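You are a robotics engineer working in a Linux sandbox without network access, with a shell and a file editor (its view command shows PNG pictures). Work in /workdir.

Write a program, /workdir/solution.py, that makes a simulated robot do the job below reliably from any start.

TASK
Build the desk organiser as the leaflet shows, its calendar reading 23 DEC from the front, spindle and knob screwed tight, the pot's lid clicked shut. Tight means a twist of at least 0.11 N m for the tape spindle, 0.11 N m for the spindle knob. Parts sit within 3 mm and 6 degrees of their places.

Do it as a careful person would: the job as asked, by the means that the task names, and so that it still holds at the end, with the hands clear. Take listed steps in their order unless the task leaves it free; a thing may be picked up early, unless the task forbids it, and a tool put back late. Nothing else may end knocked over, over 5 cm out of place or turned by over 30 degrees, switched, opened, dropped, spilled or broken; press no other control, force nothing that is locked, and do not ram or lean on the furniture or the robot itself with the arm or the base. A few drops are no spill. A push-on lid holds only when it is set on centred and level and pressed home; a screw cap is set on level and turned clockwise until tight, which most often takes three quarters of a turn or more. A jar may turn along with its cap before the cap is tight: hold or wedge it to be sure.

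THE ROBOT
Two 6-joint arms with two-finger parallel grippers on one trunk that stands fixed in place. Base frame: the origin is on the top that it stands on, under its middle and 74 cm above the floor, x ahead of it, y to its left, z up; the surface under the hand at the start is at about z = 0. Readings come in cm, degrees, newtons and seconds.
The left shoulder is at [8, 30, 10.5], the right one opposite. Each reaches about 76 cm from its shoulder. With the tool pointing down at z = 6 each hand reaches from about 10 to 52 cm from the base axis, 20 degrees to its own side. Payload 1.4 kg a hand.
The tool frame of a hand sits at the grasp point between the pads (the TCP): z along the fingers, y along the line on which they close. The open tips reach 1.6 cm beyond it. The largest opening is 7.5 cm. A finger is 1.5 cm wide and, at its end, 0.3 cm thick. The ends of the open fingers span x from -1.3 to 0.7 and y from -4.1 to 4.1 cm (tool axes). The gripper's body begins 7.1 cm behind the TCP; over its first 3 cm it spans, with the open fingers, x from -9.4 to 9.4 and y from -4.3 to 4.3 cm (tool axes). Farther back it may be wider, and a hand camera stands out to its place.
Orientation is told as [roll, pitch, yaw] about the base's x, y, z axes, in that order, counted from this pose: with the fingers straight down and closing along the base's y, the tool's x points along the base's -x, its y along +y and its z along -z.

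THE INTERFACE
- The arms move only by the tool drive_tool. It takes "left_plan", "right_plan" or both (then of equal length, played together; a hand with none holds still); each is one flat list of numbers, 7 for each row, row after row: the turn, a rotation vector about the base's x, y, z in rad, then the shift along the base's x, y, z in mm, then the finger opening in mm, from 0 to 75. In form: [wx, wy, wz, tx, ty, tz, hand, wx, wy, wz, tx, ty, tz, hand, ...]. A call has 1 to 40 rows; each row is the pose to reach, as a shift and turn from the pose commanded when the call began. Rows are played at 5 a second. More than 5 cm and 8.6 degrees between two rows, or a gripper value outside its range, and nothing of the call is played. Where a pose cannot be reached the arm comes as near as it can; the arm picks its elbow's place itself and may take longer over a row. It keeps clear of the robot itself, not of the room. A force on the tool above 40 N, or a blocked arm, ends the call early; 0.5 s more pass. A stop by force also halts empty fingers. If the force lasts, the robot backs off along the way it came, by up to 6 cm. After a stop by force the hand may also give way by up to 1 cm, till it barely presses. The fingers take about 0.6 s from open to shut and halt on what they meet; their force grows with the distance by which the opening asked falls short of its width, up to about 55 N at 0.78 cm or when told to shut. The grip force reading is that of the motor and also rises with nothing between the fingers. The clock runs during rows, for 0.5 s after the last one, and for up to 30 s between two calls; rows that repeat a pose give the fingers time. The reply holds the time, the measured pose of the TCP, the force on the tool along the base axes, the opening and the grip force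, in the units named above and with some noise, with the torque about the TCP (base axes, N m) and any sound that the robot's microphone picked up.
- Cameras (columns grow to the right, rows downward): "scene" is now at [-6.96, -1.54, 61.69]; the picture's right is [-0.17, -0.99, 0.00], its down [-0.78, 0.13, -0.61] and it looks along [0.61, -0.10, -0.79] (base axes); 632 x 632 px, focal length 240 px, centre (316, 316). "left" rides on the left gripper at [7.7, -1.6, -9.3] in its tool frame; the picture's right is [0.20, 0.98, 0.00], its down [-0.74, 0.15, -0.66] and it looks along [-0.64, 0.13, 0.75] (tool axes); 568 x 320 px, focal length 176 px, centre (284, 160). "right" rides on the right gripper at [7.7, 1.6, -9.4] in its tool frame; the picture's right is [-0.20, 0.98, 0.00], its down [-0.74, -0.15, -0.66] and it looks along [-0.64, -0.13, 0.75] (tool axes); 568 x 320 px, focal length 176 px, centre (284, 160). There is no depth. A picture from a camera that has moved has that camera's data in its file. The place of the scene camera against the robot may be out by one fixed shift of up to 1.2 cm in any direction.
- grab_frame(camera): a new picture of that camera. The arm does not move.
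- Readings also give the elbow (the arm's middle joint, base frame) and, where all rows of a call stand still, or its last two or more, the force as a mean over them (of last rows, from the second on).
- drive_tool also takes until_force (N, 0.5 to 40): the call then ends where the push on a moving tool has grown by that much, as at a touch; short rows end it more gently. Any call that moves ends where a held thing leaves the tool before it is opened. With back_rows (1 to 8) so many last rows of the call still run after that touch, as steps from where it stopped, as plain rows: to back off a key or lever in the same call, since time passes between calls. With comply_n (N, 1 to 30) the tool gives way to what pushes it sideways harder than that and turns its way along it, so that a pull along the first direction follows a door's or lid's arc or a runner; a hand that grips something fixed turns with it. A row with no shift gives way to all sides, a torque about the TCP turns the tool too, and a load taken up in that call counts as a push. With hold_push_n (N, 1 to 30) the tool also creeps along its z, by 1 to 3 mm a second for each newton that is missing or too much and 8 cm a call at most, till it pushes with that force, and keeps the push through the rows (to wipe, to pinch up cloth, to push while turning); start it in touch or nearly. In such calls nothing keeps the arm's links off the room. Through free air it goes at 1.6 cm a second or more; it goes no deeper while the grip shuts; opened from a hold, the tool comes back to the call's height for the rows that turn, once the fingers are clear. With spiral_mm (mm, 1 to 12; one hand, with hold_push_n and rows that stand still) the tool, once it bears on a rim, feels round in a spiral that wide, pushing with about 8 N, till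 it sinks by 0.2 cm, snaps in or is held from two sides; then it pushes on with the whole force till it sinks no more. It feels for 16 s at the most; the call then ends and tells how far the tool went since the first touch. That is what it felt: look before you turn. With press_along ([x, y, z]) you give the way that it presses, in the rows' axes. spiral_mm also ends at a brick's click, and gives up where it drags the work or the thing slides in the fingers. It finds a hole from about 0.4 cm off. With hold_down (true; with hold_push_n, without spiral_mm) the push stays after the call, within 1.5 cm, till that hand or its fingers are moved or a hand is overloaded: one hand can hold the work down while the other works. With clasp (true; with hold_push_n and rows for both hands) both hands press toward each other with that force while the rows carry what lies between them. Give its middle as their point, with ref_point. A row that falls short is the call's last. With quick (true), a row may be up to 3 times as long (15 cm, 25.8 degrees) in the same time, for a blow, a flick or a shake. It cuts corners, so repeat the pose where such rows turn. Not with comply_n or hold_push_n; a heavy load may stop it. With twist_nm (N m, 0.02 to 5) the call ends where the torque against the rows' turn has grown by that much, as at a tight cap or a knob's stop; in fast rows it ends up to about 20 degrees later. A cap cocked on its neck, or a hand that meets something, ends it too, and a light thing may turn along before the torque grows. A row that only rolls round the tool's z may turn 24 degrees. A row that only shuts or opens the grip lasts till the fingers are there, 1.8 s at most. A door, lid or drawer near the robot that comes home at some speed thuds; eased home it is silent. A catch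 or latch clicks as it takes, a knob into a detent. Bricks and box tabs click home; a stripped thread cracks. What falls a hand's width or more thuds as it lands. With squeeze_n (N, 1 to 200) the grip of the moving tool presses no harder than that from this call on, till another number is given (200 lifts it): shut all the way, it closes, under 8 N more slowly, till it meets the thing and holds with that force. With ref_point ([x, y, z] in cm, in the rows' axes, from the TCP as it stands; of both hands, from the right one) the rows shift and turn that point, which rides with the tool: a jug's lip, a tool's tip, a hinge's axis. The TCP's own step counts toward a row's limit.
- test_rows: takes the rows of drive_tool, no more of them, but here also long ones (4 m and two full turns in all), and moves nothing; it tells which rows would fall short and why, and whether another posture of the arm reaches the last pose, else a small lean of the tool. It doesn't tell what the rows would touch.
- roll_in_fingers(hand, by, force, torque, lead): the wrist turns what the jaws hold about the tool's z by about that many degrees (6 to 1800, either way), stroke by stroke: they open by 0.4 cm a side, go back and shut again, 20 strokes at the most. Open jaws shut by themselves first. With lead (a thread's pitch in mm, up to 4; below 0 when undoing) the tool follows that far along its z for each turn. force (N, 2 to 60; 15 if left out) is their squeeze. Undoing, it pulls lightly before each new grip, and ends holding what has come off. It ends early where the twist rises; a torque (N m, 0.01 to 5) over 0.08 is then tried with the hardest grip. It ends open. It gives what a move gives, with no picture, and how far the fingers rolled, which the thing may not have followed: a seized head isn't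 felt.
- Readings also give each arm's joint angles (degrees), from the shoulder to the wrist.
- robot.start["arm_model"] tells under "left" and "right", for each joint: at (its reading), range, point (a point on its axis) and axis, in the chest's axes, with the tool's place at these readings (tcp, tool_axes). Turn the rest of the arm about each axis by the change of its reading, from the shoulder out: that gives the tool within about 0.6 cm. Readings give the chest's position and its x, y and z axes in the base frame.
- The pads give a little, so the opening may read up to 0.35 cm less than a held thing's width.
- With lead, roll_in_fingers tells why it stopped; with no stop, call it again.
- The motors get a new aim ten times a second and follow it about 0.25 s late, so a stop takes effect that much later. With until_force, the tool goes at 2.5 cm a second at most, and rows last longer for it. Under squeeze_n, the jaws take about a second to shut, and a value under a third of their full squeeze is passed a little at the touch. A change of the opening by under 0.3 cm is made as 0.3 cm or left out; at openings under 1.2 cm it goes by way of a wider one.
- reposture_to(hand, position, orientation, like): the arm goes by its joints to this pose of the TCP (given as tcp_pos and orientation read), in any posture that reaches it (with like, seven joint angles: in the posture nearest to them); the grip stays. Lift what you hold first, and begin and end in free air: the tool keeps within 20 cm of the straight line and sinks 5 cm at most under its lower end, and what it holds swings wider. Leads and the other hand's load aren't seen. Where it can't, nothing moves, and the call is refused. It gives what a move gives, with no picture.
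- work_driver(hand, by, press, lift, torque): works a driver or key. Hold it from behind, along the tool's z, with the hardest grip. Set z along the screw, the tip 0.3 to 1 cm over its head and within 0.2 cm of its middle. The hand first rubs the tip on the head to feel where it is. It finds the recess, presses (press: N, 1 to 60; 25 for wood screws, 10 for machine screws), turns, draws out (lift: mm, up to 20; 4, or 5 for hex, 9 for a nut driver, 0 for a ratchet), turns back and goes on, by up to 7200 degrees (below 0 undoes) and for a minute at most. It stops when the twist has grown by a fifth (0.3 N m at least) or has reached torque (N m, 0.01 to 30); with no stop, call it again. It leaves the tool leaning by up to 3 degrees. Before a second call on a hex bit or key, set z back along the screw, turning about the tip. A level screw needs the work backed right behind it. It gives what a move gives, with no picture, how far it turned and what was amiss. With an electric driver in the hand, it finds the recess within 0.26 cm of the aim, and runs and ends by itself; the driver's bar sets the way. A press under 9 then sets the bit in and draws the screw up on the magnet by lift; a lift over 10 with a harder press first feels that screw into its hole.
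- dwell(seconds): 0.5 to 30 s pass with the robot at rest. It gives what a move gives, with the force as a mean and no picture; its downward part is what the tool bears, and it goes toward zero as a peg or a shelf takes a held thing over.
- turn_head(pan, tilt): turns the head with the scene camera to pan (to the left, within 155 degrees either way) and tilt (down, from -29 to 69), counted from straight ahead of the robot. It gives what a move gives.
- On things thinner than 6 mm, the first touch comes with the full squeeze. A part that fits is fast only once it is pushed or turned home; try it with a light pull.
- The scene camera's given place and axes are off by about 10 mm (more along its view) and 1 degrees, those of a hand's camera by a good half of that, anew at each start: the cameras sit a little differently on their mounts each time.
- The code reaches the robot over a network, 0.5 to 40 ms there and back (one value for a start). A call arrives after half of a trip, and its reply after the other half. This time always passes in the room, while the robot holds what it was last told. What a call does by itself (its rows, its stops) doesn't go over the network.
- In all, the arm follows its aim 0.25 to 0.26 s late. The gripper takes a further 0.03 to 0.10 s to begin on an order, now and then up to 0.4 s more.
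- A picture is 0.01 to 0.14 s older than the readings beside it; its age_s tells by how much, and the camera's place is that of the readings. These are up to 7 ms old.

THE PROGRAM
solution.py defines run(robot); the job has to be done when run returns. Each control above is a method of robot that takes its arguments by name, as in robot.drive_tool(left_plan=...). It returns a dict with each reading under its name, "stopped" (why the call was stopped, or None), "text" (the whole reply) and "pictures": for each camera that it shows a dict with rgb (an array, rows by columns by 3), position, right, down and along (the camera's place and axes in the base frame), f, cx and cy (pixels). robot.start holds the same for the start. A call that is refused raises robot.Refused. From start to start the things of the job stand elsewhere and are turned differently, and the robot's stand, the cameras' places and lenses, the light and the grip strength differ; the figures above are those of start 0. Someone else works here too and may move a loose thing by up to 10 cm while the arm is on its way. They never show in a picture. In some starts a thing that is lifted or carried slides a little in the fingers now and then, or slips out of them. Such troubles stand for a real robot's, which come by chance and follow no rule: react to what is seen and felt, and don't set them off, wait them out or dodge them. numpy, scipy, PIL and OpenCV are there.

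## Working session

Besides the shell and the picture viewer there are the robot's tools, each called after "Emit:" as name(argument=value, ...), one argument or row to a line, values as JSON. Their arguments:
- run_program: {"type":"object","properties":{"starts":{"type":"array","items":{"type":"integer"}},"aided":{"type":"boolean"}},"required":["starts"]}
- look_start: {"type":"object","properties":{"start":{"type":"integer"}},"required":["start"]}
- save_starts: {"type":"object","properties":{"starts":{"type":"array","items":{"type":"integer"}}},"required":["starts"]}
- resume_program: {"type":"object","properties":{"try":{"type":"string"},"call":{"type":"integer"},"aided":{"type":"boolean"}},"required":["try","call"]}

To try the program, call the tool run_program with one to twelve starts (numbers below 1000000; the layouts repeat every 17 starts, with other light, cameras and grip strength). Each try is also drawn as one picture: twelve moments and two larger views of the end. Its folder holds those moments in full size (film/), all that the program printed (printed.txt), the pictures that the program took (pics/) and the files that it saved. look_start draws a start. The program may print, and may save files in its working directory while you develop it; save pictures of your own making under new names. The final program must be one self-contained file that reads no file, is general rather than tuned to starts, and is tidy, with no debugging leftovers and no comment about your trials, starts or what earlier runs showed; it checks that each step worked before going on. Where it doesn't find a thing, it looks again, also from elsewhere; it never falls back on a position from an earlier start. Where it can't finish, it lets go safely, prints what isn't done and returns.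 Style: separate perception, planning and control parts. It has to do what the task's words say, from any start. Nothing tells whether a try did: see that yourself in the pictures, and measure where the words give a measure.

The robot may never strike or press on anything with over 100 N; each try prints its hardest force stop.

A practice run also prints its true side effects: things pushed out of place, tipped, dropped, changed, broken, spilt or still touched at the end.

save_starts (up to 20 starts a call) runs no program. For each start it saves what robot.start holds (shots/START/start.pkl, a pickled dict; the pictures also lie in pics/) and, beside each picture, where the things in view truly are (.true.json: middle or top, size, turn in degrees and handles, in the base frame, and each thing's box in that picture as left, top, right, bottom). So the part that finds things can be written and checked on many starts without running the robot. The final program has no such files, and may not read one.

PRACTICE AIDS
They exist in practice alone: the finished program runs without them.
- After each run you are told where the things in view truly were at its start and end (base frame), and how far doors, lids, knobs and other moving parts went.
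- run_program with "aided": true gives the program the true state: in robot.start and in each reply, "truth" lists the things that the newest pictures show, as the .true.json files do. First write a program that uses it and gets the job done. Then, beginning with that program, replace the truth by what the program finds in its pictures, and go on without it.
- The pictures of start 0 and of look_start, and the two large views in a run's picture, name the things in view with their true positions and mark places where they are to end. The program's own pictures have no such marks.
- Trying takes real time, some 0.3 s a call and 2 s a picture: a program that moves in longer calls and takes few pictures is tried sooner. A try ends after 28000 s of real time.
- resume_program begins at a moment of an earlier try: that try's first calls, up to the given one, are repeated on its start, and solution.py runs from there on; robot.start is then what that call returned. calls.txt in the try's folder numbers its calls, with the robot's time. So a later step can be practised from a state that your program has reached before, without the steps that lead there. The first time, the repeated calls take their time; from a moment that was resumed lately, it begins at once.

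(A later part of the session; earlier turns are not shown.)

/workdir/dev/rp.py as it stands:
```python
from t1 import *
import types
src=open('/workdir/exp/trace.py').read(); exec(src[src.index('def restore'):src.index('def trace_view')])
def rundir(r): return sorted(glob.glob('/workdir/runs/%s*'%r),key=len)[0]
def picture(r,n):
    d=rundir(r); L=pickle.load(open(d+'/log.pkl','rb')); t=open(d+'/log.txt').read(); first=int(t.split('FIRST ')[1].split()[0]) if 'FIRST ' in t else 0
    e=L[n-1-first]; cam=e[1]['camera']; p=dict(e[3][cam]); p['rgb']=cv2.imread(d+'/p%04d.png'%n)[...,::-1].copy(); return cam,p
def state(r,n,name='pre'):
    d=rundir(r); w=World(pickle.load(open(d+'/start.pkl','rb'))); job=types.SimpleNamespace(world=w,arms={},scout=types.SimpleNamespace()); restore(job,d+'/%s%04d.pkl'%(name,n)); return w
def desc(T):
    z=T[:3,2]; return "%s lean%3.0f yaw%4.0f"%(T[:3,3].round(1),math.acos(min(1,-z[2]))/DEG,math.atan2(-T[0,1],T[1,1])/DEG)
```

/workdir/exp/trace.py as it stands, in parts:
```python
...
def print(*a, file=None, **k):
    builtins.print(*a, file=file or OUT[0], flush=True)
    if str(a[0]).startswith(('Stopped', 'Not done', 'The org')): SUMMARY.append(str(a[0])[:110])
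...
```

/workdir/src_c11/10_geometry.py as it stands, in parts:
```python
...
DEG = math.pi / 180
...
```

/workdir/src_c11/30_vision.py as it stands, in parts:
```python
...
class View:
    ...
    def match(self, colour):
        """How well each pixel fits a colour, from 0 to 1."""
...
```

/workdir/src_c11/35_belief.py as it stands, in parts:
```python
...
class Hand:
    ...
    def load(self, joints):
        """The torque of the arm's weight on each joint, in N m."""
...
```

Emit:
run_program(
  starts=[226,227,228,229,230,231,232,233,234,235,236,237],
)

```text
start 226: the program ran to its end; ended at 1058 s after 453 calls; force stops 0; side effects: none; picture: runs/034_start226/film.png
truly, at the start (base frame, cm): organiser base middle [31.0, -16.0, 1.5], turned -83.0 degrees; letter divider middle [32.7, 32.7, 2.9], turned -88.0 degrees; letter divider middle [21.5, 32.4, 3.7], turned -88.0 degrees; letter divider middle [38.3, 32.9, 4.4], turned -88.0 degrees; letter divider middle [27.1, 32.6, 5.2], turned -88.0 degrees; pencil cup middle [21.2, -55.0, 5.3], turned -9.0 degrees; pencil cup middle [39.4, -52.0, 4.6], turned 158.0 degrees; pencil cup middle [37.6, -38.8, 3.8], turned 108.0 degrees; date cube middle [36.6, 25.1, 3.4], turned 96.0 degrees; date cube middle [29.8, 19.6, 3.4], turned 2.0 degrees; month bar middle [22.3, 19.4, 3.1], turned -88.0 degrees; clip pot middle [28.3, -38.9, 2.4], turned 90.0 degrees; tape roll middle [20.4, -65.8, 0.8], turned -42.0 degrees; tape roll middle [20.1, -48.3, 1.6], turned 178.0 degrees; tape roll middle [38.9, -65.1, 0.8], turned 131.0 degrees; clip pot lid middle [28.3, -45.1, 2.1], turned 90.0 degrees
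truly, at the end (base frame, cm): organiser base middle [30.6, -16.6, 1.5], turned -84.0 degrees; letter divider middle [24.8, -6.6, 3.3], turned -84.0 degrees; letter divider middle [28.0, -6.2, 4.1], turned -84.0 degrees; letter divider middle [31.2, -5.9, 4.8], turned -84.0 degrees; letter divider middle [34.4, -5.6, 5.6], turned -84.0 degrees; pencil cup middle [34.2, -14.7, 5.9], turned 76.0 degrees; pencil cup middle [34.9, -20.8, 5.2], turned 13.0 degrees; pencil cup middle [35.5, -27.0, 4.4], turned -58.0 degrees; date cube middle [28.6, -13.9, 3.3], turned -84.0 degrees; date cube middle [29.0, -17.9, 3.3], turned -84.0 degrees; month bar middle [25.1, -16.3, 2.2], turned -84.0 degrees; clip pot middle [27.6, -23.4, 3.0], turned -93.0 degrees; tape roll middle [28.4, -29.4, 2.8], turned 154.0 degrees; tape roll middle [28.3, -29.4, 4.3], turned 153.0 degrees; tape roll middle [28.3, -29.4, 5.8], turned -54.0 degrees; clip pot lid middle [27.6, -23.4, 5.3], turned -143.0 degrees
calls 453 t 1057 rubs 0; The organiser is built.

start 227: the program ran to its end; ended at 1010 s after 432 calls; force stops 0; side effects: none; picture: runs/034_start227/film.png
truly, at the start (base frame, cm): organiser base middle [29.8, -17.6, 1.5], turned -86.0 degrees; letter divider middle [33.6, 32.2, 2.9], turned -90.0 degrees; letter divider middle [22.4, 32.2, 3.7], turned -90.0 degrees; letter divider middle [39.2, 32.3, 4.4], turned -90.0 degrees; letter divider middle [28.0, 32.2, 5.2], turned -90.0 degrees; pencil cup middle [25.9, -64.6, 4.5], turned -34.0 degrees; pencil cup middle [44.8, -59.7, 4.2], turned -138.0 degrees; pencil cup middle [42.8, -34.3, 3.5], turned -71.0 degrees; date cube middle [49.3, 21.6, 1.8], turned -63.0 degrees; date cube middle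 [30.4, 19.2, 3.4], turned 0.0 degrees; month bar middle [22.9, 19.2, 3.1], turned -90.0 degrees; clip pot middle [31.5, -39.2, 2.4], turned 90.0 degrees; tape roll middle [23.9, -48.5, 1.6], turned 57.0 degrees; tape roll middle [40.8, -47.8, 1.6], turned 42.0 degrees; clip pot lid middle [31.5, -45.4, 2.1], turned 90.0 degrees; tape spindle middle [31.5, -51.6, 3.8], turned 90.0 degrees
truly, at the end (base frame, cm): organiser base middle [29.4, -18.0, 1.5], turned -88.0 degrees; letter divider middle [24.2, -7.7, 3.3], turned -88.0 degrees; letter divider middle [27.4, -7.6, 4.1], turned -88.0 degrees; letter divider middle [30.6, -7.5, 4.8], turned -88.0 degrees; letter divider middle [33.8, -7.3, 5.6], turned -88.0 degrees; pencil cup middle [33.2, -16.3, 5.9], turned -141.0 degrees; pencil cup middle [33.3, -22.7, 5.2], turned -47.0 degrees; pencil cup middle [33.5, -28.8, 4.4], turned 150.0 degrees; date cube middle [27.5, -15.3, 3.3], turned -88.0 degrees; date cube middle [27.6, -19.3, 3.3], turned -88.0 degrees; month bar middle [23.9, -17.5, 2.2], turned -88.0 degrees; clip pot middle [26.1, -24.8, 3.0], turned -149.0 degrees; tape roll middle [26.2, -30.8, 2.8], turned 100.0 degrees; tape roll middle [26.1, -30.7, 4.3], turned 166.0 degrees; tape roll middle [26.2, -30.7, 5.8], turned 46.0 degrees; clip pot lid middle [26.1, -24.8, 5.3], turned -178.0 degrees
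calls 432 t 1009 rubs 0; The organiser is built.

start 228: the program ran to its end; ended at 1197 s after 543 calls; force stops 0; side effects: none; picture: runs/034_start228/film.png
truly, at the start (base frame, cm): organiser base middle [26.2, -15.9, 1.5], turned -96.0 degrees; letter divider middle [29.3, 32.0, 2.9], turned -90.0 degrees; letter divider middle [18.1, 32.0, 3.7], turned -90.0 degrees; letter divider middle [34.9, 32.0, 4.4], turned -90.0 degrees; letter divider middle [23.7, 32.0, 5.2], turned -90.0 degrees; pencil cup middle [32.4, -48.0, 5.3], turned 90.0 degrees; pencil cup middle [32.5, -40.0, 3.8], turned 90.0 degrees; date cube middle [42.6, 25.0, 1.8], turned 57.0 degrees; date cube middle [26.0, 19.0, 3.4], turned 0.0 degrees; month bar middle [18.5, 19.0, 3.1], turned -90.0 degrees; clip pot middle [24.7, -38.7, 2.4], turned 90.0 degrees; tape roll middle [19.1, -65.7, 0.8], turned -166.0 degrees; tape roll middle [29.1, -65.8, 0.8], turned 123.0 degrees; tape roll middle [16.0, -46.6, 1.6], turned -177.0 degrees; clip pot lid middle [24.6, -44.9, 2.1], turned 90.0 degrees; tape spindle middle [24.6, -51.1, 3.8], turned 90.0 degrees
truly, at the end (base frame, cm): organiser base middle [25.4, -16.6, 1.5], turned -98.0 degrees; letter divider middle [22.1, -5.5, 3.3], turned -98.0 degrees; letter divider middle [25.3, -5.9, 4.1], turned -98.0 degrees; letter divider middle [28.5, -6.4, 4.8], turned -98.0 degrees; letter divider middle [31.6, -6.8, 5.6], turned -98.0 degrees; pencil cup middle [29.4, -15.6, 5.9], turned 82.0 degrees; pencil cup middle [28.5, -21.8, 5.2], turned -97.0 degrees; pencil cup middle [27.7, -28.0, 4.4], turned 152.0 degrees; date cube middle [24.1, -13.6, 3.3], turned -98.0 degrees; date cube middle [23.5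, -17.6, 3.3], turned -98.0 degrees; month bar middle [20.2, -15.1, 2.2], turned -98.0 degrees; clip pot middle [20.9, -22.6, 3.0], turned 93.0 degrees; tape roll middle [20.2, -28.5, 2.8], turned -63.0 degrees; tape roll middle [20.2, -28.5, 4.3], turned -93.0 degrees; tape roll middle [20.1, -28.5, 5.8], turned -143.0 degrees; clip pot lid middle [20.9, -22.6, 5.3], turned -128.0 degrees
calls 543 t 1196 rubs 0; The organiser is built.

start 229: the program ran to its end; ended at 1089 s after 463 calls; force stops 0; side effects: none; picture: runs/034_start229/film.png
truly, at the start (base frame, cm): organiser base middle [28.5, -16.2, 1.5], turned -92.0 degrees; letter divider middle [32.5, 33.0, 2.9], turned -88.0 degrees; letter divider middle [21.3, 32.6, 3.7], turned -88.0 degrees; letter divider middle [38.1, 33.1, 4.4], turned -88.0 degrees; letter divider middle [26.9, 32.8, 5.2], turned -88.0 degrees; pencil cup middle [39.9, -65.5, 4.5], turned 77.0 degrees; pencil cup middle [44.8, -55.5, 4.2], turned -169.0 degrees; pencil cup middle [41.9, -42.6, 3.8], turned -155.0 degrees; date cube middle [40.6, 15.3, 3.4], turned 74.0 degrees; date cube middle [29.6, 19.9, 3.4], turned 2.0 degrees; month bar middle [22.1, 19.6, 3.1], turned -88.0 degrees; clip pot middle [31.5, -39.2, 2.4], turned 90.0 degrees; tape roll middle [22.6, -65.5, 0.8], turned 136.0 degrees; tape roll middle [25.2, -56.5, 1.6], turned 155.0 degrees; tape roll middle [21.3, -47.3, 1.6], turned 176.0 degrees; clip pot lid middle [31.5, -45.4, 2.1], turned 90.0 degrees
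truly, at the end (base frame, cm): organiser base middle [28.3, -16.9, 1.5], turned -92.0 degrees; letter divider middle [23.9, -6.2, 3.3], turned -92.0 degrees; letter divider middle [27.1, -6.3, 4.1], turned -92.0 degrees; letter divider middle [30.3, -6.4, 4.8], turned -92.0 degrees; letter divider middle [33.5, -6.6, 5.6], turned -92.0 degrees; pencil cup middle [32.2, -15.5, 5.9], turned -75.0 degrees; pencil cup middle [32.0, -21.7, 5.2], turned -90.0 degrees; pencil cup middle [31.8, -27.9, 4.4], turned -137.0 degrees; date cube middle [26.7, -14.0, 3.3], turned -92.0 degrees; date cube middle [26.5, -18.1, 3.3], turned -92.0 degrees; month bar middle [22.9, -15.8, 2.2], turned -92.0 degrees; clip pot middle [24.4, -23.4, 3.0], turned -123.0 degrees; tape roll middle [24.3, -29.2, 2.8], turned -101.0 degrees; tape roll middle [24.2, -29.3, 4.3], turned -147.0 degrees; tape roll middle [24.2, -29.3, 5.8], turned -137.0 degrees; clip pot lid middle [24.4, -23.4, 5.3], turned 139.0 degrees
calls 463 t 1088 rubs 3; The organiser is built.

start 230: the program ran to its end; ended at 1058 s after 460 calls; force stops 0; side effects: none; picture: runs/034_start230/film.png
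truly, at the start (base frame, cm): organiser base middle [29.3, -16.4, 1.5], turned -94.0 degrees; letter divider middle [34.3, 32.0, 2.9], turned -90.0 degrees; letter divider middle [23.1, 32.0, 3.7], turned -90.0 degrees; letter divider middle [39.9, 32.0, 4.4], turned -90.0 degrees; letter divider middle [28.7, 32.0, 5.2], turned -90.0 degrees; pencil cup middle [38.1, -65.5, 4.5], turned 124.0 degrees; pencil cup middle [29.9, -66.0, 3.8], turned 9.0 degrees; pencil cup middle [23.3, -38.4, 3.8], turned 42.0 degrees; date cube middle [42.3, 16.1, 3.4], turned -9.0 degrees; date cube middle [31.0, 19.0, 3.4], turned 0.0 degrees; month bar middle [23.5, 19.0, 3.1], turned -90.0 degrees; clip pot middle [31.5, -39.2, 2.4], turned 90.0 degrees; tape roll middle [40.1, -52.6, 1.6], turned 170.0 degrees; tape roll middle [21.3, -64.8, 0.8], turned 155.0 degrees; tape roll middle [20.2, -49.7, 1.6], turned -116.0 degrees; clip pot lid middle [31.5, -45.4, 2.1], turned 90.0 degrees
truly, at the end (base frame, cm): organiser base middle [29.0, -16.7, 1.5], turned -96.0 degrees; letter divider middle [25.4, -5.8, 3.3], turned -96.0 degrees; letter divider middle [28.5, -6.1, 4.1], turned -96.0 degrees; letter divider middle [31.7, -6.4, 4.8], turned -96.0 degrees; letter divider middle [34.9, -6.8, 5.6], turned -96.0 degrees; pencil cup middle [33.0, -15.6, 5.9], turned -23.0 degrees; pencil cup middle [32.3, -21.7, 5.2], turned -118.0 degrees; pencil cup middle [31.6, -28.0, 4.4], turned -25.0 degrees; date cube middle [27.6, -13.8, 3.3], turned -96.0 degrees; date cube middle [27.1, -17.7, 3.3], turned -96.0 degrees; month bar middle [23.7, -15.3, 2.2], turned -96.0 degrees; clip pot middle [24.8, -23.0, 3.0], turned -157.0 degrees; tape roll middle [24.1, -28.8, 2.8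], turned 153.0 degrees; tape roll middle [24.1, -28.8, 4.3], turned -71.0 degrees; tape roll middle [24.1, -28.8, 5.8], turned -23.0 degrees; clip pot lid middle [24.8, -23.0, 5.3], turned -176.0 degrees
calls 460 t 1058 rubs 2; The organiser is built.

start 231: the program ran to its end; ended at 1125 s after 488 calls; force stops 0; side effects: none; picture: runs/034_start231/film.png
truly, at the start (base frame, cm): organiser base middle [28.5, -18.0, 1.5], turned -90.0 degrees; letter divider middle [32.8, 32.0, 2.9], turned -91.0 degrees; letter divider middle [21.6, 32.2, 3.7], turned -91.0 degrees; letter divider middle [38.4, 31.9, 4.4], turned -91.0 degrees; letter divider middle [27.2, 32.1, 5.2], turned -91.0 degrees; pencil cup middle [39.6, -46.8, 5.3], turned -74.0 degrees; pencil cup middle [45.6, -57.8, 4.1], turned 78.0 degrees; pencil cup middle [44.1, -39.0, 3.6], turned 146.0 degrees; date cube middle [39.6, -9.2, 1.8], turned -112.0 degrees; date cube middle [29.2, 19.1, 3.4], turned -1.0 degrees; month bar middle [21.7, 19.2, 3.1], turned -91.0 degrees; clip pot middle [31.5, -39.2, 2.4], turned 90.0 degrees; tape roll middle [45.0, -65.6, 0.8], turned -147.0 degrees; tape roll middle [23.7, -40.5, 1.6], turned 90.0 degrees; tape roll middle [24.7, -57.8, 1.6], turned 17.0 degrees; clip pot lid middle [31.5, -45.4, 2.1], turned 90.0 degrees
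truly, at the end (base frame, cm): organiser base middle [28.1, -18.5, 1.5], turned -91.0 degrees; letter divider middle [23.5, -7.9, 3.3], turned -91.0 degrees; letter divider middle [26.7, -8.0, 4.1], turned -91.0 degrees; letter divider middle [29.9, -8.0, 4.8], turned -92.0 degrees; letter divider middle [33.2, -8.1, 5.6], turned -92.0 degrees; pencil cup middle [32.0, -17.1, 5.9], turned 145.0 degrees; pencil cup middle [31.8, -23.2, 5.2], turned 157.0 degrees; pencil cup middle [31.6, -29.5, 4.4], turned -156.0 degrees; date cube middle [26.4, -15.6, 3.3], turned -91.0 degrees; date cube middle [26.3, -19.6, 3.3], turned -91.0 degrees; month bar middle [22.6, -17.6, 2.2], turned -91.0 degrees; clip pot middle [24.3, -25.0, 3.0], turned -48.0 degrees; tape roll middle [24.1, -30.9, 2.8], turned 162.0 degrees; tape roll middle [24.1, -31.0, 4.3], turned 7.0 degrees; tape roll middle [24.1, -31.0, 5.8], turned -26.0 degrees; clip pot lid middle [24.3, -25.0, 5.3], turned -142.0 degrees
calls 488 t 1125 rubs 0; 95 hand did not get to its place; 114 something has moved; 235 orange divider has slid in fingers; 378 pot has slid in fingers; 465 hand did not get to its place; 467 yellow cup has slid in fingers; The organiser is built.

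start 232: the program ran to its end; ended at 1019 s after 457 calls; force stops 0; side effects: none; picture: runs/034_start232/film.png
truly, at the start (base frame, cm): organiser base middle [29.3, -17.6, 1.5], turned -95.0 degrees; letter divider middle [34.3, 32.9, 2.9], turned -90.0 degrees; letter divider middle [23.1, 32.8, 3.7], turned -90.0 degrees; letter divider middle [39.9, 32.9, 4.4], turned -90.0 degrees; letter divider middle [28.7, 32.9, 5.2], turned -90.0 degrees; pencil cup middle [31.9, -65.6, 4.5], turned -12.0 degrees; pencil cup middle [40.7, -66.1, 3.8], turned 72.0 degrees; pencil cup middle [39.3, -40.5, 3.8], turned 90.0 degrees; date cube middle [16.9, 15.5, 1.8], turned 8.0 degrees; date cube middle [31.1, 19.9, 3.4], turned 0.0 degrees; month bar middle [23.6, 19.8, 3.1], turned -90.0 degrees; clip pot middle [31.5, -39.2, 2.4], turned 90.0 degrees; tape roll middle [24.1, -61.9, 1.3], turned 136.0 degrees; tape roll middle [38.7, -47.3, 1.6], turned -64.0 degrees; tape roll middle [23.7, -48.5, 1.6], turned 90.0 degrees; clip pot lid middle [31.5, -45.4, 2.1], turned 90.0 degrees
truly, at the end (base frame, cm): organiser base middle [28.8, -18.4, 1.5], turned -98.0 degrees; letter divider middle [25.5, -7.3, 3.3], turned -98.0 degrees; letter divider middle [28.7, -7.7, 4.1], turned -98.0 degrees; letter divider middle [31.9, -8.2, 4.8], turned -98.0 degrees; letter divider middle [35.0, -8.7, 5.6], turned -98.0 degrees; pencil cup middle [32.8, -17.5, 5.9], turned 61.0 degrees; pencil cup middle [31.9, -23.6, 5.2], turned -165.0 degrees; pencil cup middle [31.1, -29.7, 4.4], turned -86.0 degrees; date cube middle [27.5, -15.3, 3.3], turned -98.0 degrees; date cube middle [26.9, -19.3, 3.3], turned -98.0 degrees; month bar middle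 [23.5, -16.8, 2.2], turned -98.0 degrees; clip pot middle [24.4, -24.4, 3.0], turned -75.0 degrees; tape roll middle [23.5, -30.3, 2.8], turned 178.0 degrees; tape roll middle [23.5, -30.4, 4.3], turned 59.0 degrees; tape roll middle [23.5, -30.4, 5.8], turned 153.0 degrees; clip pot lid middle [24.4, -24.4, 5.3], turned 123.0 degrees
calls 457 t 1018 rubs 0; The organiser is built.

start 233: the program ran to its end; ended at 1065 s after 456 calls; force stops 0; side effects: none; picture: runs/034_start233/film.png
truly, at the start (base frame, cm): organiser base middle [29.2, -16.5, 1.5], turned -90.0 degrees; letter divider middle [34.7, 31.7, 2.9], turned -95.0 degrees; letter divider middle [23.6, 32.7, 3.7], turned -95.0 degrees; letter divider middle [40.3, 31.1, 4.4], turned -95.0 degrees; letter divider middle [29.2, 32.2, 5.2], turned -95.0 degrees; pencil cup middle [39.3, -48.5, 5.3], turned 90.0 degrees; pencil cup middle [42.9, -65.8, 3.8], turned 152.0 degrees; pencil cup middle [45.2, -40.7, 3.4], turned 117.0 degrees; date cube middle [15.4, 6.5, 1.8], turned -177.0 degrees; date cube middle [30.3, 19.0, 3.4], turned -5.0 degrees; month bar middle [22.8, 19.7, 3.1], turned -95.0 degrees; clip pot middle [31.5, -39.2, 2.4], turned 90.0 degrees; tape roll middle [21.0, -62.2, 1.3], turned -76.0 degrees; tape roll middle [23.0, -38.0, 1.6], turned 67.0 degrees; tape roll middle [23.7, -48.5, 1.6], turned 90.0 degrees; clip pot lid middle [31.5, -45.4, 2.1], turned 90.0 degrees
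truly, at the end (base frame, cm): organiser base middle [29.1, -17.0, 1.5], turned -90.0 degrees; letter divider middle [24.3, -6.5, 3.3], turned -90.0 degrees; letter divider middle [27.5, -6.5, 4.1], turned -91.0 degrees; letter divider middle [30.7, -6.4, 4.8], turned -90.0 degrees; letter divider middle [33.9, -6.5, 5.6], turned -90.0 degrees; pencil cup middle [32.9, -15.5, 5.9], turned 152.0 degrees; pencil cup middle [32.9, -21.6, 5.2], turned -137.0 degrees; pencil cup middle [32.8, -27.9, 4.4], turned -151.0 degrees; date cube middle [27.3, -14.1, 3.3], turned -90.0 degrees; date cube middle [27.3, -18.2, 3.3], turned -90.0 degrees; month bar middle [23.7, -16.1, 2.2], turned -90.0 degrees; clip pot middle [25.4, -23.5, 3.0], turned -90.0 degrees; tape roll middle [25.4, -29.5, 2.8], turned 4.0 degrees; tape roll middle [25.4, -29.5, 4.3], turned 38.0 degrees; tape roll middle [25.3, -29.5, 5.8], turned 151.0 degrees; clip pot lid middle [25.4, -23.5, 5.3], turned -129.0 degrees
calls 456 t 1065 rubs 1; The organiser is built.

start 234: the program ran to its end; ended at 1148 s after 496 calls; force stops 0; side effects: none; picture: runs/034_start234/film.png
truly, at the start (base frame, cm): organiser base middle [29.1, -17.6, 1.5], turned -89.0 degrees; letter divider middle [32.7, 32.2, 2.9], turned -89.0 degrees; letter divider middle [21.5, 32.1, 3.7], turned -89.0 degrees; letter divider middle [38.3, 32.2, 4.4], turned -89.0 degrees; letter divider middle [27.1, 32.1, 5.2], turned -89.0 degrees; pencil cup middle [39.3, -48.5, 5.3], turned 90.0 degrees; pencil cup middle [44.0, -64.7, 3.8], turned 62.0 degrees; pencil cup middle [35.1, -65.7, 3.0], turned 148.0 degrees; date cube middle [46.7, 33.7, 1.8], turned 35.0 degrees; date cube middle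 [29.5, 19.2, 3.4], turned 1.0 degrees; month bar middle [22.0, 19.1, 3.1], turned -89.0 degrees; clip pot middle [31.5, -39.2, 2.4], turned 90.0 degrees; tape roll middle [26.4, -66.5, 0.8], turned 11.0 degrees; tape roll middle [23.7, -40.5, 1.6], turned 90.0 degrees; tape roll middle [37.8, -41.8, 1.6], turned 74.0 degrees; clip pot lid middle [31.5, -45.4, 2.1], turned 90.0 degrees
truly, at the end (base frame, cm): organiser base middle [28.3, -18.3, 1.5], turned -93.0 degrees; letter divider middle [24.0, -7.6, 3.3], turned -93.0 degrees; letter divider middle [27.2, -7.8, 4.1], turned -92.0 degrees; letter divider middle [30.3, -7.9, 4.8], turned -93.0 degrees; letter divider middle [33.6, -8.1, 5.6], turned -93.0 degrees; pencil cup middle [32.2, -17.0, 5.9], turned 149.0 degrees; pencil cup middle [31.9, -23.2, 5.2], turned 130.0 degrees; pencil cup middle [31.7, -29.3, 4.4], turned -144.0 degrees; date cube middle [26.7, -15.5, 3.3], turned -93.0 degrees; date cube middle [26.4, -19.4, 3.3], turned -93.0 degrees; month bar middle [22.9, -17.3, 2.2], turned -92.0 degrees; clip pot middle [24.5, -24.8, 3.0], turned -94.0 degrees; tape roll middle [24.2, -30.8, 2.8], turned 99.0 degrees; tape roll middle [24.2, -30.8, 4.3], turned 79.0 degrees; tape roll middle [24.2, -30.8, 5.8], turned 22.0 degrees; clip pot lid middle [24.5, -24.8, 5.3], turned -132.0 degrees
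calls 496 t 1148 rubs 5; The organiser is built.

start 235: the program ran to its end; ended at 1088 s after 467 calls; force stops 0; side effects: none; picture: runs/034_start235/film.png
truly, at the start (base frame, cm): organiser base middle [30.5, -17.4, 1.5], turned -90.0 degrees; letter divider middle [34.3, 32.0, 2.9], turned -90.0 degrees; letter divider middle [23.1, 32.0, 3.7], turned -90.0 degrees; letter divider middle [39.9, 32.0, 4.4], turned -90.0 degrees; letter divider middle [28.7, 32.0, 5.2], turned -90.0 degrees; pencil cup middle [39.3, -48.5, 5.3], turned 90.0 degrees; pencil cup middle [40.3, -63.1, 4.2], turned 158.0 degrees; pencil cup middle [42.4, -36.8, 3.8], turned -95.0 degrees; date cube middle [16.0, 15.1, 1.8], turned 35.0 degrees; date cube middle [31.0, 19.0, 3.4], turned 0.0 degrees; month bar middle [23.5, 19.0, 3.1], turned -90.0 degrees; clip pot middle [31.5, -39.2, 2.4], turned 90.0 degrees; tape roll middle [22.6, -66.3, 0.8], turned -32.0 degrees; tape roll middle [24.3, -38.8, 1.6], turned -53.0 degrees; tape roll middle [20.7, -50.1, 1.6], turned 61.0 degrees; clip pot lid middle [31.5, -45.4, 2.1], turned 90.0 degrees
truly, at the end (base frame, cm): organiser base middle [30.2, -17.8, 1.5], turned -91.0 degrees; letter divider middle [25.6, -7.2, 3.3], turned -91.0 degrees; letter divider middle [28.8, -7.2, 4.1], turned -91.0 degrees; letter divider middle [32.0, -7.3, 4.8], turned -91.0 degrees; letter divider middle [35.2, -7.3, 5.6], turned -91.0 degrees; pencil cup middle [34.1, -16.3, 5.9], turned -51.0 degrees; pencil cup middle [33.9, -22.6, 5.2], turned -54.0 degrees; pencil cup middle [33.9, -28.8, 4.4], turned -76.0 degrees; date cube middle [28.5, -15.0, 3.3], turned -91.0 degrees; date cube middle [28.4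, -19.0, 3.3], turned -91.0 degrees; month bar middle [24.8, -16.9, 2.2], turned -91.0 degrees; clip pot middle [26.5, -24.3, 3.0], turned 89.0 degrees; tape roll middle [26.5, -30.4, 2.8], turned 137.0 degrees; tape roll middle [26.4, -30.3, 4.3], turned -84.0 degrees; tape roll middle [26.5, -30.3, 5.8], turned 141.0 degrees; clip pot lid middle [26.5, -24.3, 5.3], turned -163.0 degrees
calls 467 t 1087 rubs 3; The organiser is built.

start 236: the program ran to its end; ended at 1064 s after 473 calls; force stops 0; side effects: none; picture: runs/034_start236/film.png
truly, at the start (base frame, cm): organiser base middle [28.6, -15.9, 1.5], turned -90.0 degrees; letter divider middle [34.3, 31.9, 2.9], turned -92.0 degrees; letter divider middle [23.1, 32.3, 3.7], turned -92.0 degrees; letter divider middle [39.9, 31.7, 4.4], turned -92.0 degrees; letter divider middle [28.7, 32.1, 5.2], turned -92.0 degrees; pencil cup middle [42.8, -43.6, 5.3], turned -114.0 degrees; pencil cup middle [42.4, -65.9, 3.8], turned -9.0 degrees; pencil cup middle [23.5, -64.3, 3.0], turned -92.0 degrees; date cube middle [38.3, 21.7, 3.4], turned -2.0 degrees; date cube middle [30.6, 19.0, 3.4], turned -2.0 degrees; month bar middle [23.1, 19.3, 3.1], turned -92.0 degrees; clip pot middle [31.2, -38.3, 2.4], turned 94.0 degrees; tape roll middle [23.3, -54.4, 1.6], turned -154.0 degrees; tape roll middle [21.2, -37.9, 1.6], turned 68.0 degrees; tape roll middle [20.3, -46.2, 1.6], turned -158.0 degrees; clip pot lid middle [31.6, -44.5, 2.1], turned 94.0 degrees
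truly, at the end (base frame, cm): organiser base middle [28.7, -16.4, 1.5], turned -89.0 degrees; letter divider middle [23.8, -6.0, 3.3], turned -90.0 degrees; letter divider middle [27.0, -6.0, 4.1], turned -89.0 degrees; letter divider middle [30.3, -5.9, 4.8], turned -90.0 degrees; letter divider middle [33.4, -5.9, 5.6], turned -90.0 degrees; pencil cup middle [32.6, -14.8, 5.9], turned 96.0 degrees; pencil cup middle [32.6, -21.1, 5.2], turned -161.0 degrees; pencil cup middle [32.6, -27.3, 4.4], turned -6.0 degrees; date cube middle [27.0, -13.6, 3.3], turned -89.0 degrees; date cube middle [27.0, -17.6, 3.3], turned -90.0 degrees; month bar middle [23.3, -15.6, 2.2], turned -89.0 degrees; clip pot middle [25.2, -23.0, 3.0], turned -88.0 degrees; tape roll middle [25.3, -29.0, 2.8], turned -133.0 degrees; tape roll middle [25.3, -29.1, 4.3], turned 167.0 degrees; tape roll middle [25.2, -29.1, 5.8], turned -48.0 degrees; clip pot lid middle [25.2, -23.0, 5.3], turned 176.0 degrees
calls 472 t 1063 rubs 1; 299 teal cube has slid in fingers; 445 a move was refused: row 2 steps farther than ; The organiser is built.

start 237: the program ran to its end; ended at 1034 s after 456 calls; force stops 0; side effects: none; picture: runs/034_start237/film.png
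truly, at the start (base frame, cm): organiser base middle [30.8, -15.4, 1.5], turned -94.0 degrees; letter divider middle [34.3, 32.0, 2.9], turned -90.0 degrees; letter divider middle [23.1, 32.0, 3.7], turned -90.0 degrees; letter divider middle [39.9, 32.0, 4.4], turned -90.0 degrees; letter divider middle [28.7, 32.0, 5.2], turned -90.0 degrees; pencil cup middle [40.7, -57.7, 5.3], turned -130.0 degrees; pencil cup middle [29.8, -66.0, 3.8], turned 105.0 degrees; pencil cup middle [45.4, -48.1, 3.4], turned 32.0 degrees; date cube middle [37.7, 24.1, 3.4], turned 6.0 degrees; date cube middle [31.0, 19.0, 3.4], turned 0.0 degrees; month bar middle [23.5, 19.0, 3.1], turned -90.0 degrees; clip pot middle [30.8, -38.7, 2.4], turned 92.0 degrees; tape roll middle [23.7, -56.3, 1.6], turned 92.0 degrees; tape roll middle [23.0, -40.4, 1.6], turned 92.0 degrees; tape roll middle [20.3, -47.3, 1.6], turned -122.0 degrees; clip pot lid middle [31.0, -44.9, 2.1], turned 92.0 degrees
truly, at the end (base frame, cm): organiser base middle [30.6, -15.9, 1.5], turned -94.0 degrees; letter divider middle [26.6, -5.1, 3.3], turned -94.0 degrees; letter divider middle [29.7, -5.2, 4.1], turned -94.0 degrees; letter divider middle [32.9, -5.5, 4.8], turned -95.0 degrees; letter divider middle [36.1, -5.8, 5.6], turned -94.0 degrees; pencil cup middle [34.5, -14.7, 5.9], turned 88.0 degrees; pencil cup middle [34.0, -20.9, 5.2], turned -6.0 degrees; pencil cup middle [33.5, -27.1, 4.4], turned 117.0 degrees; date cube middle [29.0, -13.0, 3.3], turned -94.0 degrees; date cube middle [28.7, -17.0, 3.3], turned -94.0 degrees; month bar middle [25.2, -14.7, 2.2], turned -94.0 degrees; clip pot middle [26.5, -22.2, 3.0], turned 82.0 degrees; tape roll middle [26.0, -28.1, 2.8], turned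 158.0 degrees; tape roll middle [26.0, -28.1, 4.3], turned -143.0 degrees; tape roll middle [26.1, -28.1, 5.8], turned 24.0 degrees; clip pot lid middle [26.5, -22.2, 5.3], turned 148.0 degrees
calls 456 t 1033 rubs 2; 90 something has moved; The organiser is built.
```

```bash
cd /workdir && grep -n -B14 -A8 "SETBACK a move" runs/034_start236/log.txt | cut -c1-230; echo ------; grep -n -B9 -A4 "SETBACK the hand" runs/034_start231/log.txt | cut -c1-200; cd dev; OMP_NUM_THREADS=1 python3 - <<'EOF'
import pickle,numpy as np
np.set_printoptions(precision=2,suppress=True,linewidth=200)
L=pickle.load(open('/workdir/runs/034_start236/log.pkl','rb'))
for i in range(441,447):
    n,kw,r,_=L[i]
    print(i+1,n,{k:(len(v)//7 if 'plan' in k else v) for k,v in kw.items()},r.get('right_joint angles'),r.get('right_tcp_pos'),r.get('stopped'))
EOF
```

```text
533-  held False False [0. 0. 0. 0. 0. 0.] [-0.87 -0.01  3.78]
534-  settle [-0.08 -1.43 -2.49] [ 1.46 -4.89  0.3 ]
535-  LAG 435 [-1.45 -0.12  0.86] [ 0.57 -4.6  -0.37] margin 28.0
536-  settle [-0.05 -1.29 -1.25] [ 0.32 -4.29 -0.44]
537-  LAG 436 [-0.6  -0.1  -0.09] [ 0.06 -1.47 -0.01] margin 29.6
538-  settle [ 0.02 -0.69  0.07] [-0.32 -1.12  0.33]
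539-  LAG 437 [-0.46  0.07 -0.43] [-0.04 -1.3   0.28] margin 30.0
540-  probe 0.47 [-0.1   0.1   0.01]
541-  slid [-0.04  0.08 -0.47]
542-  probe 0.3 [-0.13  0.05 -0.55]
543-  look 442 right 
544-  held True True [ 0.1   0.27  0.11 -0.59  0.12 -0.  ] [-0.05  0.05 -0.05]
545-  down True [-0.05  0.05 -0.1 ]
546-Setback with the orange cup: a move was refused: row 2 steps farther than a row can; nothing moved.
547:  SETBACK a move was refused: row 2 steps farther than a row can; nothing moved
548-MOVE call 445 cpu 43 yellow cup right [ 21.7 -64.3   3.3] lean0 yaw-160 -> [ 31.  -27.1   4.7] lean0 yaw-80 seat
549-  LAG 446 [-0.06 -0.3   0.49] [ 0.47  1.22 -0.05] margin 15.6
550-  look 447 right 
551-  pick yellow cup seen True [0.03 0.03 0.01] [-0.04  0.03  0.  ]
552-  settle [-0.    0.2  -0.23] [ 0.05  1.02 -0.03]
553-  settle [-0.05 -0.02  0.29] [-0.28 -0.11 -0.22]
554-  settle [ 0.05  0.07 -0.14] [ 0.23 -0.04 -0.19]
555-  settle [-0.03 -0.    0.05] [ 0.15 -0.06  0.2 ]
------
85-  look 89 right yellow cup:illegible
86-  pick pink roll seen True [-0.03  0.04  0.01] [-0.04 -0.07  0.  ]
87-  settle [ 0.11  0.13 -0.26] [-0.38  0.42  0.31]
88-  LAG 90 [ 0.36 -0.09 -0.48] [-0.37  0.62  0.27] margin 2.8
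89-  settle [-0.06 -0.08  0.5 ] [-0.39  0.34  0.65]
90-  LAG 92 [ 0.01  0.1  -0.67] [-0.46  0.44  0.52] margin 2.7
91-  settle [-0.06  0.05  0.45] [-0.27  0.13  0.24]
92-  LAG 94 [ 0.13  0.08 -0.54] [-0.81  0.36  0.41] margin 2.6
93-Setback with the pink roll: the hand did not get to its place.
94:  SETBACK the hand did not get to its place
95-MOVE call 95 cpu 11 pink roll right [ 44.3 -66.1   2. ] lean22 yaw-10 -> [ 24.  -30.7   4. ] lean22 yaw-61 seat
96-  look 97 right yellow cup:illegible
97-  pick pink roll seen True [ 0.01 -0.    0.  ] [ 0.09  0.16 -0.  ]
98-  settle [-0.02 -0.02  0.03] [-0.64  0.57  0.51]
--
572-  look 462 right 
573-  held False True [0. 0. 0. 0. 0. 0.] [0.67 0.06 3.46]
574-  settle [-0.18  0.59 -2.1 ] [-2.73 -0.91  0.37]
575-  LAG 463 [0.42 0.2  0.34] [-0.46  1.24 -0.79] margin 16.8
576-  settle [-0.23 -0.47 -0.31] [-0.16  1.5  -0.44]
577-  LAG 464 [ 0.56  0.19 -0.34] [0.07 2.09 0.01] margin 16.2
578-  settle [-0.25 -0.82 -0.02] [-0.06  1.82  0.62]
579-  LAG 465 [ 0.67  0.33 -0.47] [-0.21  2.04  0.9 ] margin 16.4
580-Setback with the yellow cup: the hand did not get to its place.
581:  SETBACK the hand did not get to its place
582-MOVE call 465 cpu 48 yellow cup right [ 31.7 -29.6   5.9] lean32 yaw88 -> [ 31.4 -30.    4.6] lean23 yaw68 seat
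583-  merits [0.5  0.43 0.38 0.19 0.17 0.26 0.15 0.15]
584-  LAG 466 [ 0.01  0.33 -1.7 ] [2.91 1.91 1.72] margin 26.9
585-  look 467 right 
442 grab_frame {'camera': 'right'} None None None
443 drive_tool {'right_plan': 3} [2.7, -1.5, 0.0, 125.9, 50.5, 77.6, 91.2] [32.59, -20.89, 5.35] None
444 drive_tool {'right_plan': 3} [3.6, -0.3, 0.0, 126.1, 49.7, 79.5, 91.5] [32.64, -20.97, 4.59] None
445 drive_tool {'right_plan': 12} [4.0, -0.8, 0.0, 116.4, 62.9, 91.2, 92.4] [32.78, -24.07, 7.61] None
446 drive_tool {'right_plan': 24} [-72.4, 23.0, 0.0, 83.9, 66.6, 93.1, 88.0] [21.48, -67.14, 9.32] None
447 grab_frame {'camera': 'right'} None None None
```

```bash
cd /workdir && sed -n 522,534p runs/034_start236/log.txt | cut -c1-200; cd dev; cat > _q.py <<'EOF'
from rp import *
np.set_printoptions(precision=2,suppress=True,linewidth=200)
L=pickle.load(open('/workdir/runs/034_start236/log.pkl','rb'))
for i in range(432,445):
    n,kw,r,_=L[i]
    if n!='drive_tool': continue
    p=np.reshape(kw['right_plan'],(-1,7))
    print(i+1,len(p),'last',(p[-1,:3]/DEG),p[-1,3:],'->',r['right_tcp_pos'],r['right_orientation'],r['right_wrist_force'],r['right_opening'],[l for l in r['text'].split('\n') if l.strip() and not l.startswith(('clock', 'left', 'right', 'chest', 'head pan', 'stops so far'))])
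p[:,:3]/=DEG; print(p)
EOF
OMP_NUM_THREADS=1 python3 _q.py
```

```text
  settle [0.01 0.03 0.47] [0.84 0.03 0.3 ]
  settle [ 0.11 -0.02  0.08] [ 0.15  0.07 -0.29]
  gripped 4.63 4.8
  grasped None
  merits [0.5  0.43 0.37 0.33 0.2  0.27 0.25 0.2 ]
  LAG 431 [-0.86 -0.4   1.3 ] [ 0.85 -1.93  0.16] margin 22.8
  look 432 right 
  held False True [0. 0. 0. 0. 0. 0.] [0.1  0.21 4.34]
  lead [1. 0. 0.]
  LAG 433 [-1.94 -0.28  1.84] [ 1.85 -4.95  0.38] margin 26.6
  look 434 right 
  held False False [0. 0. 0. 0. 0. 0.] [-0.87 -0.01  3.78]
  settle [-0.08 -1.43 -2.49] [ 1.46 -4.89  0.3 ]
433 6 last [-1.8   0.35 -0.03] [ -1.66  -1.12 -28.26   0.  ] -> [32.27, -20.75, 9.88] [7.7, 26.0, -86.6] [-3.4, -4.2, 16.3] 4.59 []
435 6 last [-4.9  1.3 -0.2] [  1.32 -10.71 -23.73   0.  ] -> [32.3, -20.78, 8.65] [6.1, 25.6, -87.5] [-5.7, -6.0, 21.6] 4.64 []
436 5 last [-4.33 -0.08  0.22] [  0.64  -9.94 -11.14   0.  ] -> [32.33, -21.09, 7.42] [5.7, 22.5, -87.0] [-2.9, -3.0, 21.5] 4.59 []
437 3 last [-1.14 -0.34 -0.54] [ 0.98 -6.16  1.65  0.  ] -> [32.37, -21.32, 7.42] [6.3, 22.3, -87.0] [-3.0, -0.5, 20.8] 4.59 []
438 8 last [-0.9   1.02 -0.33] [ -1.51  -3.68 -13.03   0.  ] -> [32.44, -21.36, 6.48] [5.8, 22.1, -87.1] [-3.8, -0.7, 22.0] 4.59 []
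439 7 last [-0.21 -0.49  0.  ] [ 1.13 -6.69  3.22  0.  ] -> [32.47, -21.55, 6.38] [5.7, 22.1, -86.5] [-4.1, 4.9, 19.9] 4.59 []
440 21 last [-7.26 -0.24 -0.79] [ 1.63 11.11 -0.26  0.  ] -> [32.63, -21.11, 5.92] [5.4, 13.5, -87.8] [-3.4, -0.3, 20.9] 4.59 []
441 3 last [ 0.52  0.39 -0.46] [-1.43  2.14 -3.03  0.  ] -> [32.6, -21.01, 5.84] [5.3, 13.6, -87.9] [-2.8, -0.8, 20.5] 4.59 []
443 3 last [-0.56  0.38  1.  ] [ 1.6   2.23 -4.35  0.  ] -> [32.59, -20.89, 5.35] [4.9, 12.4, -87.5] [-6.4, -2.3, 21.4] 4.61 []
444 3 last [-1.21  0.34  0.49] [-0.1  1.2 -4.9  0. ] -> [32.64, -20.97, 4.59] [4.3, 10.6, -87.2] [-6.7, -1.3, 20.2] 4.61 []
445 12 last [-1.58  0.21  0.4 ] [ 2.89 -1.79 71.33 52.  ] -> [32.78, -24.07, 7.61] [1.5, -1.1, -88.4] [0.8, 0.4, -0.5] 5.2 []
[[ 0.    0.    0.    0.    0.    0.   52.  ]
 [-1.57  0.19  0.39  1.51 -1.51 -1.37 52.  ]
 [-1.57  0.2   0.39  1.64 -1.56  5.32 52.  ]
 [-1.57  0.2   0.39  1.82 -1.62 14.5  52.  ]
 [-1.57  0.21  0.4   1.96 -1.45 23.74 52.  ]
 [-1.57  0.21  0.4   2.14 -1.52 32.98 52.  ]
 [-1.57  0.21  0.4   2.32 -1.58 42.22 52.  ]
 [-1.58  0.21  0.4   2.5  -1.65 51.46 52.  ]
 [-1.58  0.21  0.4   2.68 -1.71 60.63 52.  ]
 [-1.58  0.21  0.4   2.81 -1.76 67.31 52.  ]
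 [-1.58  0.21  0.4   2.89 -1.79 71.33 52.  ]
 [-1.58  0.21  0.4   2.89 -1.79 71.33 52.  ]]
```

```bash
cd /workdir && python3 - <<'EOF'
import cv2,numpy as np
d='runs/034_start236/'
ims=[cv2.resize(cv2.imread(d+'o%04d.jpg'%n),(852,480)) for n in (432,434,442,447)]
cv2.imwrite('v/a.png',np.vstack([np.hstack(ims[:2]),np.hstack(ims[2:])]))
EOF
grep -H "LAG" runs/03[124]_*/log.txt | python3 -c "
import sys,re,math
rows=[]
for l in sys.stdin:
    m=re.match(r'runs/(\S+)/log.txt:\s+LAG (\d+) \[(.*?)\] \[(.*?)\] margin (\S+)',l)
    s=[float(x) for x in m[3].split()]; r=[float(x) for x in m[4].split()]
    rows.append((m[1],int(m[2]),math.hypot(*s),math.hypot(*r),float(m[5])))
print(len(rows))
import pickle
cache={}
for r in rows:
    if r[4]>4 and r[2]>0.7 or r[2]>1.0:
        L=cache.setdefault(r[0],None) or pickle.load(open('runs/%s/log.pkl'%r[0],'rb')); cache[r[0]]=L
        e=L[r[1]-1]; side='left' if 'left_plan' in e[1] else 'right'
        print(r[0],r[1],'lag %.2f %.1fdeg margin %.0f'%r[2:],side,e[2][side+'_wrist_force'],e[2][side+'_opening'],e[2][side+'_tcp_pos'])
"
```

```text
721
031_start145 476 lag 0.75 1.1deg margin 16 right [0.5, 0.7, -2.2] 3.51 [27.23, 8.17, 5.52]
031_start148 26 lag 0.70 0.9deg margin 22 right [-0.4, 0.2, -0.6] 2.48 [31.81, -51.27, 6.44]
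031_start148 442 lag 0.73 1.0deg margin 11 right [-0.3, 0.6, -1.4] 4.68 [45.03, -40.63, 5.48]
031_start149 94 lag 0.80 0.8deg margin 9 right [-0.6, 0.7, -0.9] 4.45 [26.61, -65.84, 4.15]
031_start149 316 lag 0.89 0.8deg margin 16 right [-0.1, -0.1, -0.9] 3.52 [24.42, 5.94, 4.61]
031_start150 201 lag 0.70 1.1deg margin 12 left [2.6, -2.9, 0.0] 0.51 [34.7, -9.01, 11.36]
031_start151 149 lag 0.85 0.7deg margin 10 right [-0.4, 0.7, -1.7] 3.25 [33.17, -62.8, 4.59]
031_start151 348 lag 0.78 0.9deg margin 20 right [-0.3, 0.8, -1.8] 3.52 [18.66, 9.07, 6.56]
031_start151 442 lag 0.79 1.1deg margin 9 right [-0.8, -0.1, -1.3] 6.21 [41.83, -67.33, 5.29]
031_start152 84 lag 0.71 0.7deg margin 23 right [1.1, 0.0, -1.4] 4.5 [23.39, -57.74, 4.84]
031_start152 315 lag 0.93 1.1deg margin 16 right [-0.5, 0.2, -2.0] 3.53 [26.19, 8.21, 5.41]
031_start153 135 lag 0.71 0.4deg margin 16 right [-0.4, 0.5, -1.3] 3.27 [31.13, -58.48, 4.86]
031_start155 330 lag 0.78 0.9deg margin 18 right [0.1, -0.2, -1.5] 3.52 [22.75, 6.18, 5.08]
031_start156 301 lag 0.78 0.7deg margin 12 left [0.4, -0.4, -1.0] 3.52 [46.73, 20.1, 4.49]
031_start156 479 lag 0.78 0.9deg margin 14 right [1.0, 0.0, -0.9] 4.67 [26.57, -67.66, 7.06]
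032_start157 88 lag 0.80 0.9deg margin 11 right [0.3, -1.1, -0.6] 4.48 [36.05, -67.22, 4.78]
032_start157 292 lag 0.85 1.2deg margin 13 left [0.7, 0.1, -1.0] 3.52 [44.94, 14.6, 4.07]
032_start157 481 lag 0.71 0.9deg margin 22 right [-0.9, 0.2, -1.1] 4.66 [40.33, -40.23, 6.07]
032_start159 111 lag 0.71 0.6deg margin 10 right [-0.3, 1.0, -0.6] 4.49 [33.66, -66.5, 4.3]
032_start159 287 lag 0.87 1.1deg margin 14 left [-0.4, 0.0, -1.4] 3.53 [49.16, 21.47, 4.33]
032_start159 320 lag 0.84 1.0deg margin 16 right [-0.8, -0.1, -0.8] 3.53 [16.27, 8.32, 4.96]
032_start161 342 lag 0.79 1.1deg margin 16 right [0.1, -0.1, -1.0] 3.54 [27.21, 6.4, 5.07]
032_start162 401 lag 0.83 0.6deg margin 14 right [4.5, -6.5, -0.8] 4.62 [29.64, -67.14, 7.01]
032_start166 34 lag 0.76 0.8deg margin 22 right [-0.3, -0.8, -1.5] 2.5 [31.83, -50.7, 6.21]
032_start166 91 lag 0.90 1.1deg margin 16 right [0.0, 0.6, -0.9] 4.45 [27.03, -65.61, 3.83]
032_start168 90 lag 0.73 1.3deg margin 25 right [0.8, -0.6, -1.5] 4.49 [21.56, -56.37, 4.8]
032_start168 450 lag 0.75 1.3deg margin 20 right [-1.4, 6.3, -1.9] 4.66 [21.4, -66.77, 5.45]
032_start171 136 lag 0.90 0.6deg margin 8 right [-7.3, 8.0, -2.7] 3.26 [36.94, -65.05, 3.68]
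032_start171 285 lag 1.05 1.3deg margin 18 right [0.1, 1.2, -1.3] 3.51 [43.15, 6.65, 4.4]
032_start171 322 lag 0.85 1.1deg margin 17 right [-1.0, -2.0, -2.5] 3.51 [12.66, 8.63, 4.64]
032_start171 405 lag 0.73 0.7deg margin 17 right [1.3, 0.5, -0.6] 6.1 [35.65, -50.77, 7.69]
032_start173 362 lag 0.87 1.0deg margin 15 right [-0.3, -0.1, -1.5] 3.52 [27.78, 8.14, 5.48]
032_start177 140 lag 0.75 0.9deg margin 18 right [0.5, 0.1, -1.4] 4.48 [18.55, -65.12, 3.85]
032_start177 158 lag 0.72 0.7deg margin 16 right [0.5, 0.7, -1.1] 4.41 [28.67, -65.35, 4.01]
032_start181 328 lag 0.89 1.1deg margin 11 right [-0.2, -0.6, -1.0] 3.53 [28.18, 5.36, 4.74]
032_start184 253 lag 0.72 1.2deg margin 13 left [1.5, -3.2, 0.8] 0.51 [30.94, -9.44, 9.74]
034_start226 96 lag 0.84 0.9deg margin 17 right [-0.3, 0.6, -1.2] 4.47 [20.1, -66.53, 3.93]
034_start226 148 lag 0.90 1.0deg margin 14 right [-0.4, -0.1, -0.1] 3.25 [28.44, -67.07, 3.92]
034_start227 98 lag 0.76 0.9deg margin 19 right [1.0, 0.6, -0.8] 4.48 [40.55, -48.86, 4.7]
034_start227 268 lag 1.09 1.3deg margin 15 left [-2.6, 0.4, -2.3] 3.52 [49.04, 21.38, 4.3]
034_start228 154 lag 0.72 0.9deg margin 15 right [1.7, -4.3, -0.8] 4.39 [28.93, -65.05, 4.02]
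034_start228 414 lag 0.70 0.9deg margin 18 right [0.2, 0.1, -1.4] 3.52 [21.86, 6.39, 5.4]
034_start229 87 lag 0.82 0.8deg margin 15 right [-0.7, -0.7, -0.9] 4.49 [23.83, -65.31, 4.29]
034_start229 195 lag 0.70 0.8deg margin 13 left [1.0, -0.5, -1.3] 0.51 [33.84, -6.43, 10.29]
034_start229 445 lag 0.79 0.9deg margin 17 right [-0.2, -0.5, -1.9] 4.6 [42.49, -42.48, 5.96]
034_start230 417 lag 0.73 1.1deg margin 15 right [1.1, -1.2, 0.7] 6.19 [29.24, -67.18, 4.5]
034_start231 335 lag 0.86 1.0deg margin 14 right [-0.4, -1.2, -1.7] 3.52 [25.55, 6.76, 4.61]
034_start231 459 lag 0.99 1.4deg margin 16 right [2.6, -3.9, 6.2] 4.58 [31.65, -30.4, 8.22]
034_start231 461 lag 2.17 3.3deg margin 17 right [-1.9, -5.9, 18.0] 4.58 [31.32, -30.32, 7.86]
034_start231 465 lag 0.88 2.2deg margin 16 right [-1.5, -2.1, 16.8] 4.58 [31.48, -29.21, 5.81]
034_start231 466 lag 1.73 3.9deg margin 27 right [1.2, 1.5, 7.1] 4.61 [31.65, -29.33, 5.93]
034_start231 468 lag 2.42 6.5deg margin 32 right [1.1, -1.8, 1.1] 4.61 [29.18, -31.45, 6.47]
034_start232 285 lag 0.93 1.2deg margin 15 right [-0.1, -0.7, -1.0] 3.53 [18.11, 13.5, 4.87]
034_start232 320 lag 0.71 0.8deg margin 10 right [-0.3, 0.1, -1.8] 3.53 [27.92, 5.27, 5.24]
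034_start233 315 lag 0.74 1.1deg margin 13 right [0.1, -0.7, -2.7] 3.52 [28.28, 5.88, 4.76]
034_start234 44 lag 0.75 0.8deg margin 21 right [-4.2, 3.4, -3.1] 2.5 [31.77, -50.66, 6.35]
034_start236 412 lag 0.80 0.6deg margin 16 right [0.5, -0.7, -1.7] 4.61 [42.78, -44.32, 9.36]
034_start236 431 lag 1.61 2.1deg margin 23 right [1.6, -2.5, 7.2] 4.59 [32.52, -21.61, 10.45]
034_start236 433 lag 2.69 5.3deg margin 27 right [-3.4, -4.2, 16.3] 4.59 [32.27, -20.75, 9.88]
034_start236 435 lag 1.69 4.6deg margin 28 right [-5.7, -6.0, 21.6] 4.64 [32.3, -20.78, 8.65]
034_start237 222 lag 0.73 1.0deg margin 13 left [-1.0, -0.2, -2.5] 0.51 [39.83, 32.02, 8.32]
034_start237 419 lag 1.11 1.1deg margin 13 right [-1.0, -0.3, -2.3] 4.69 [29.18, -67.03, 6.59]
```

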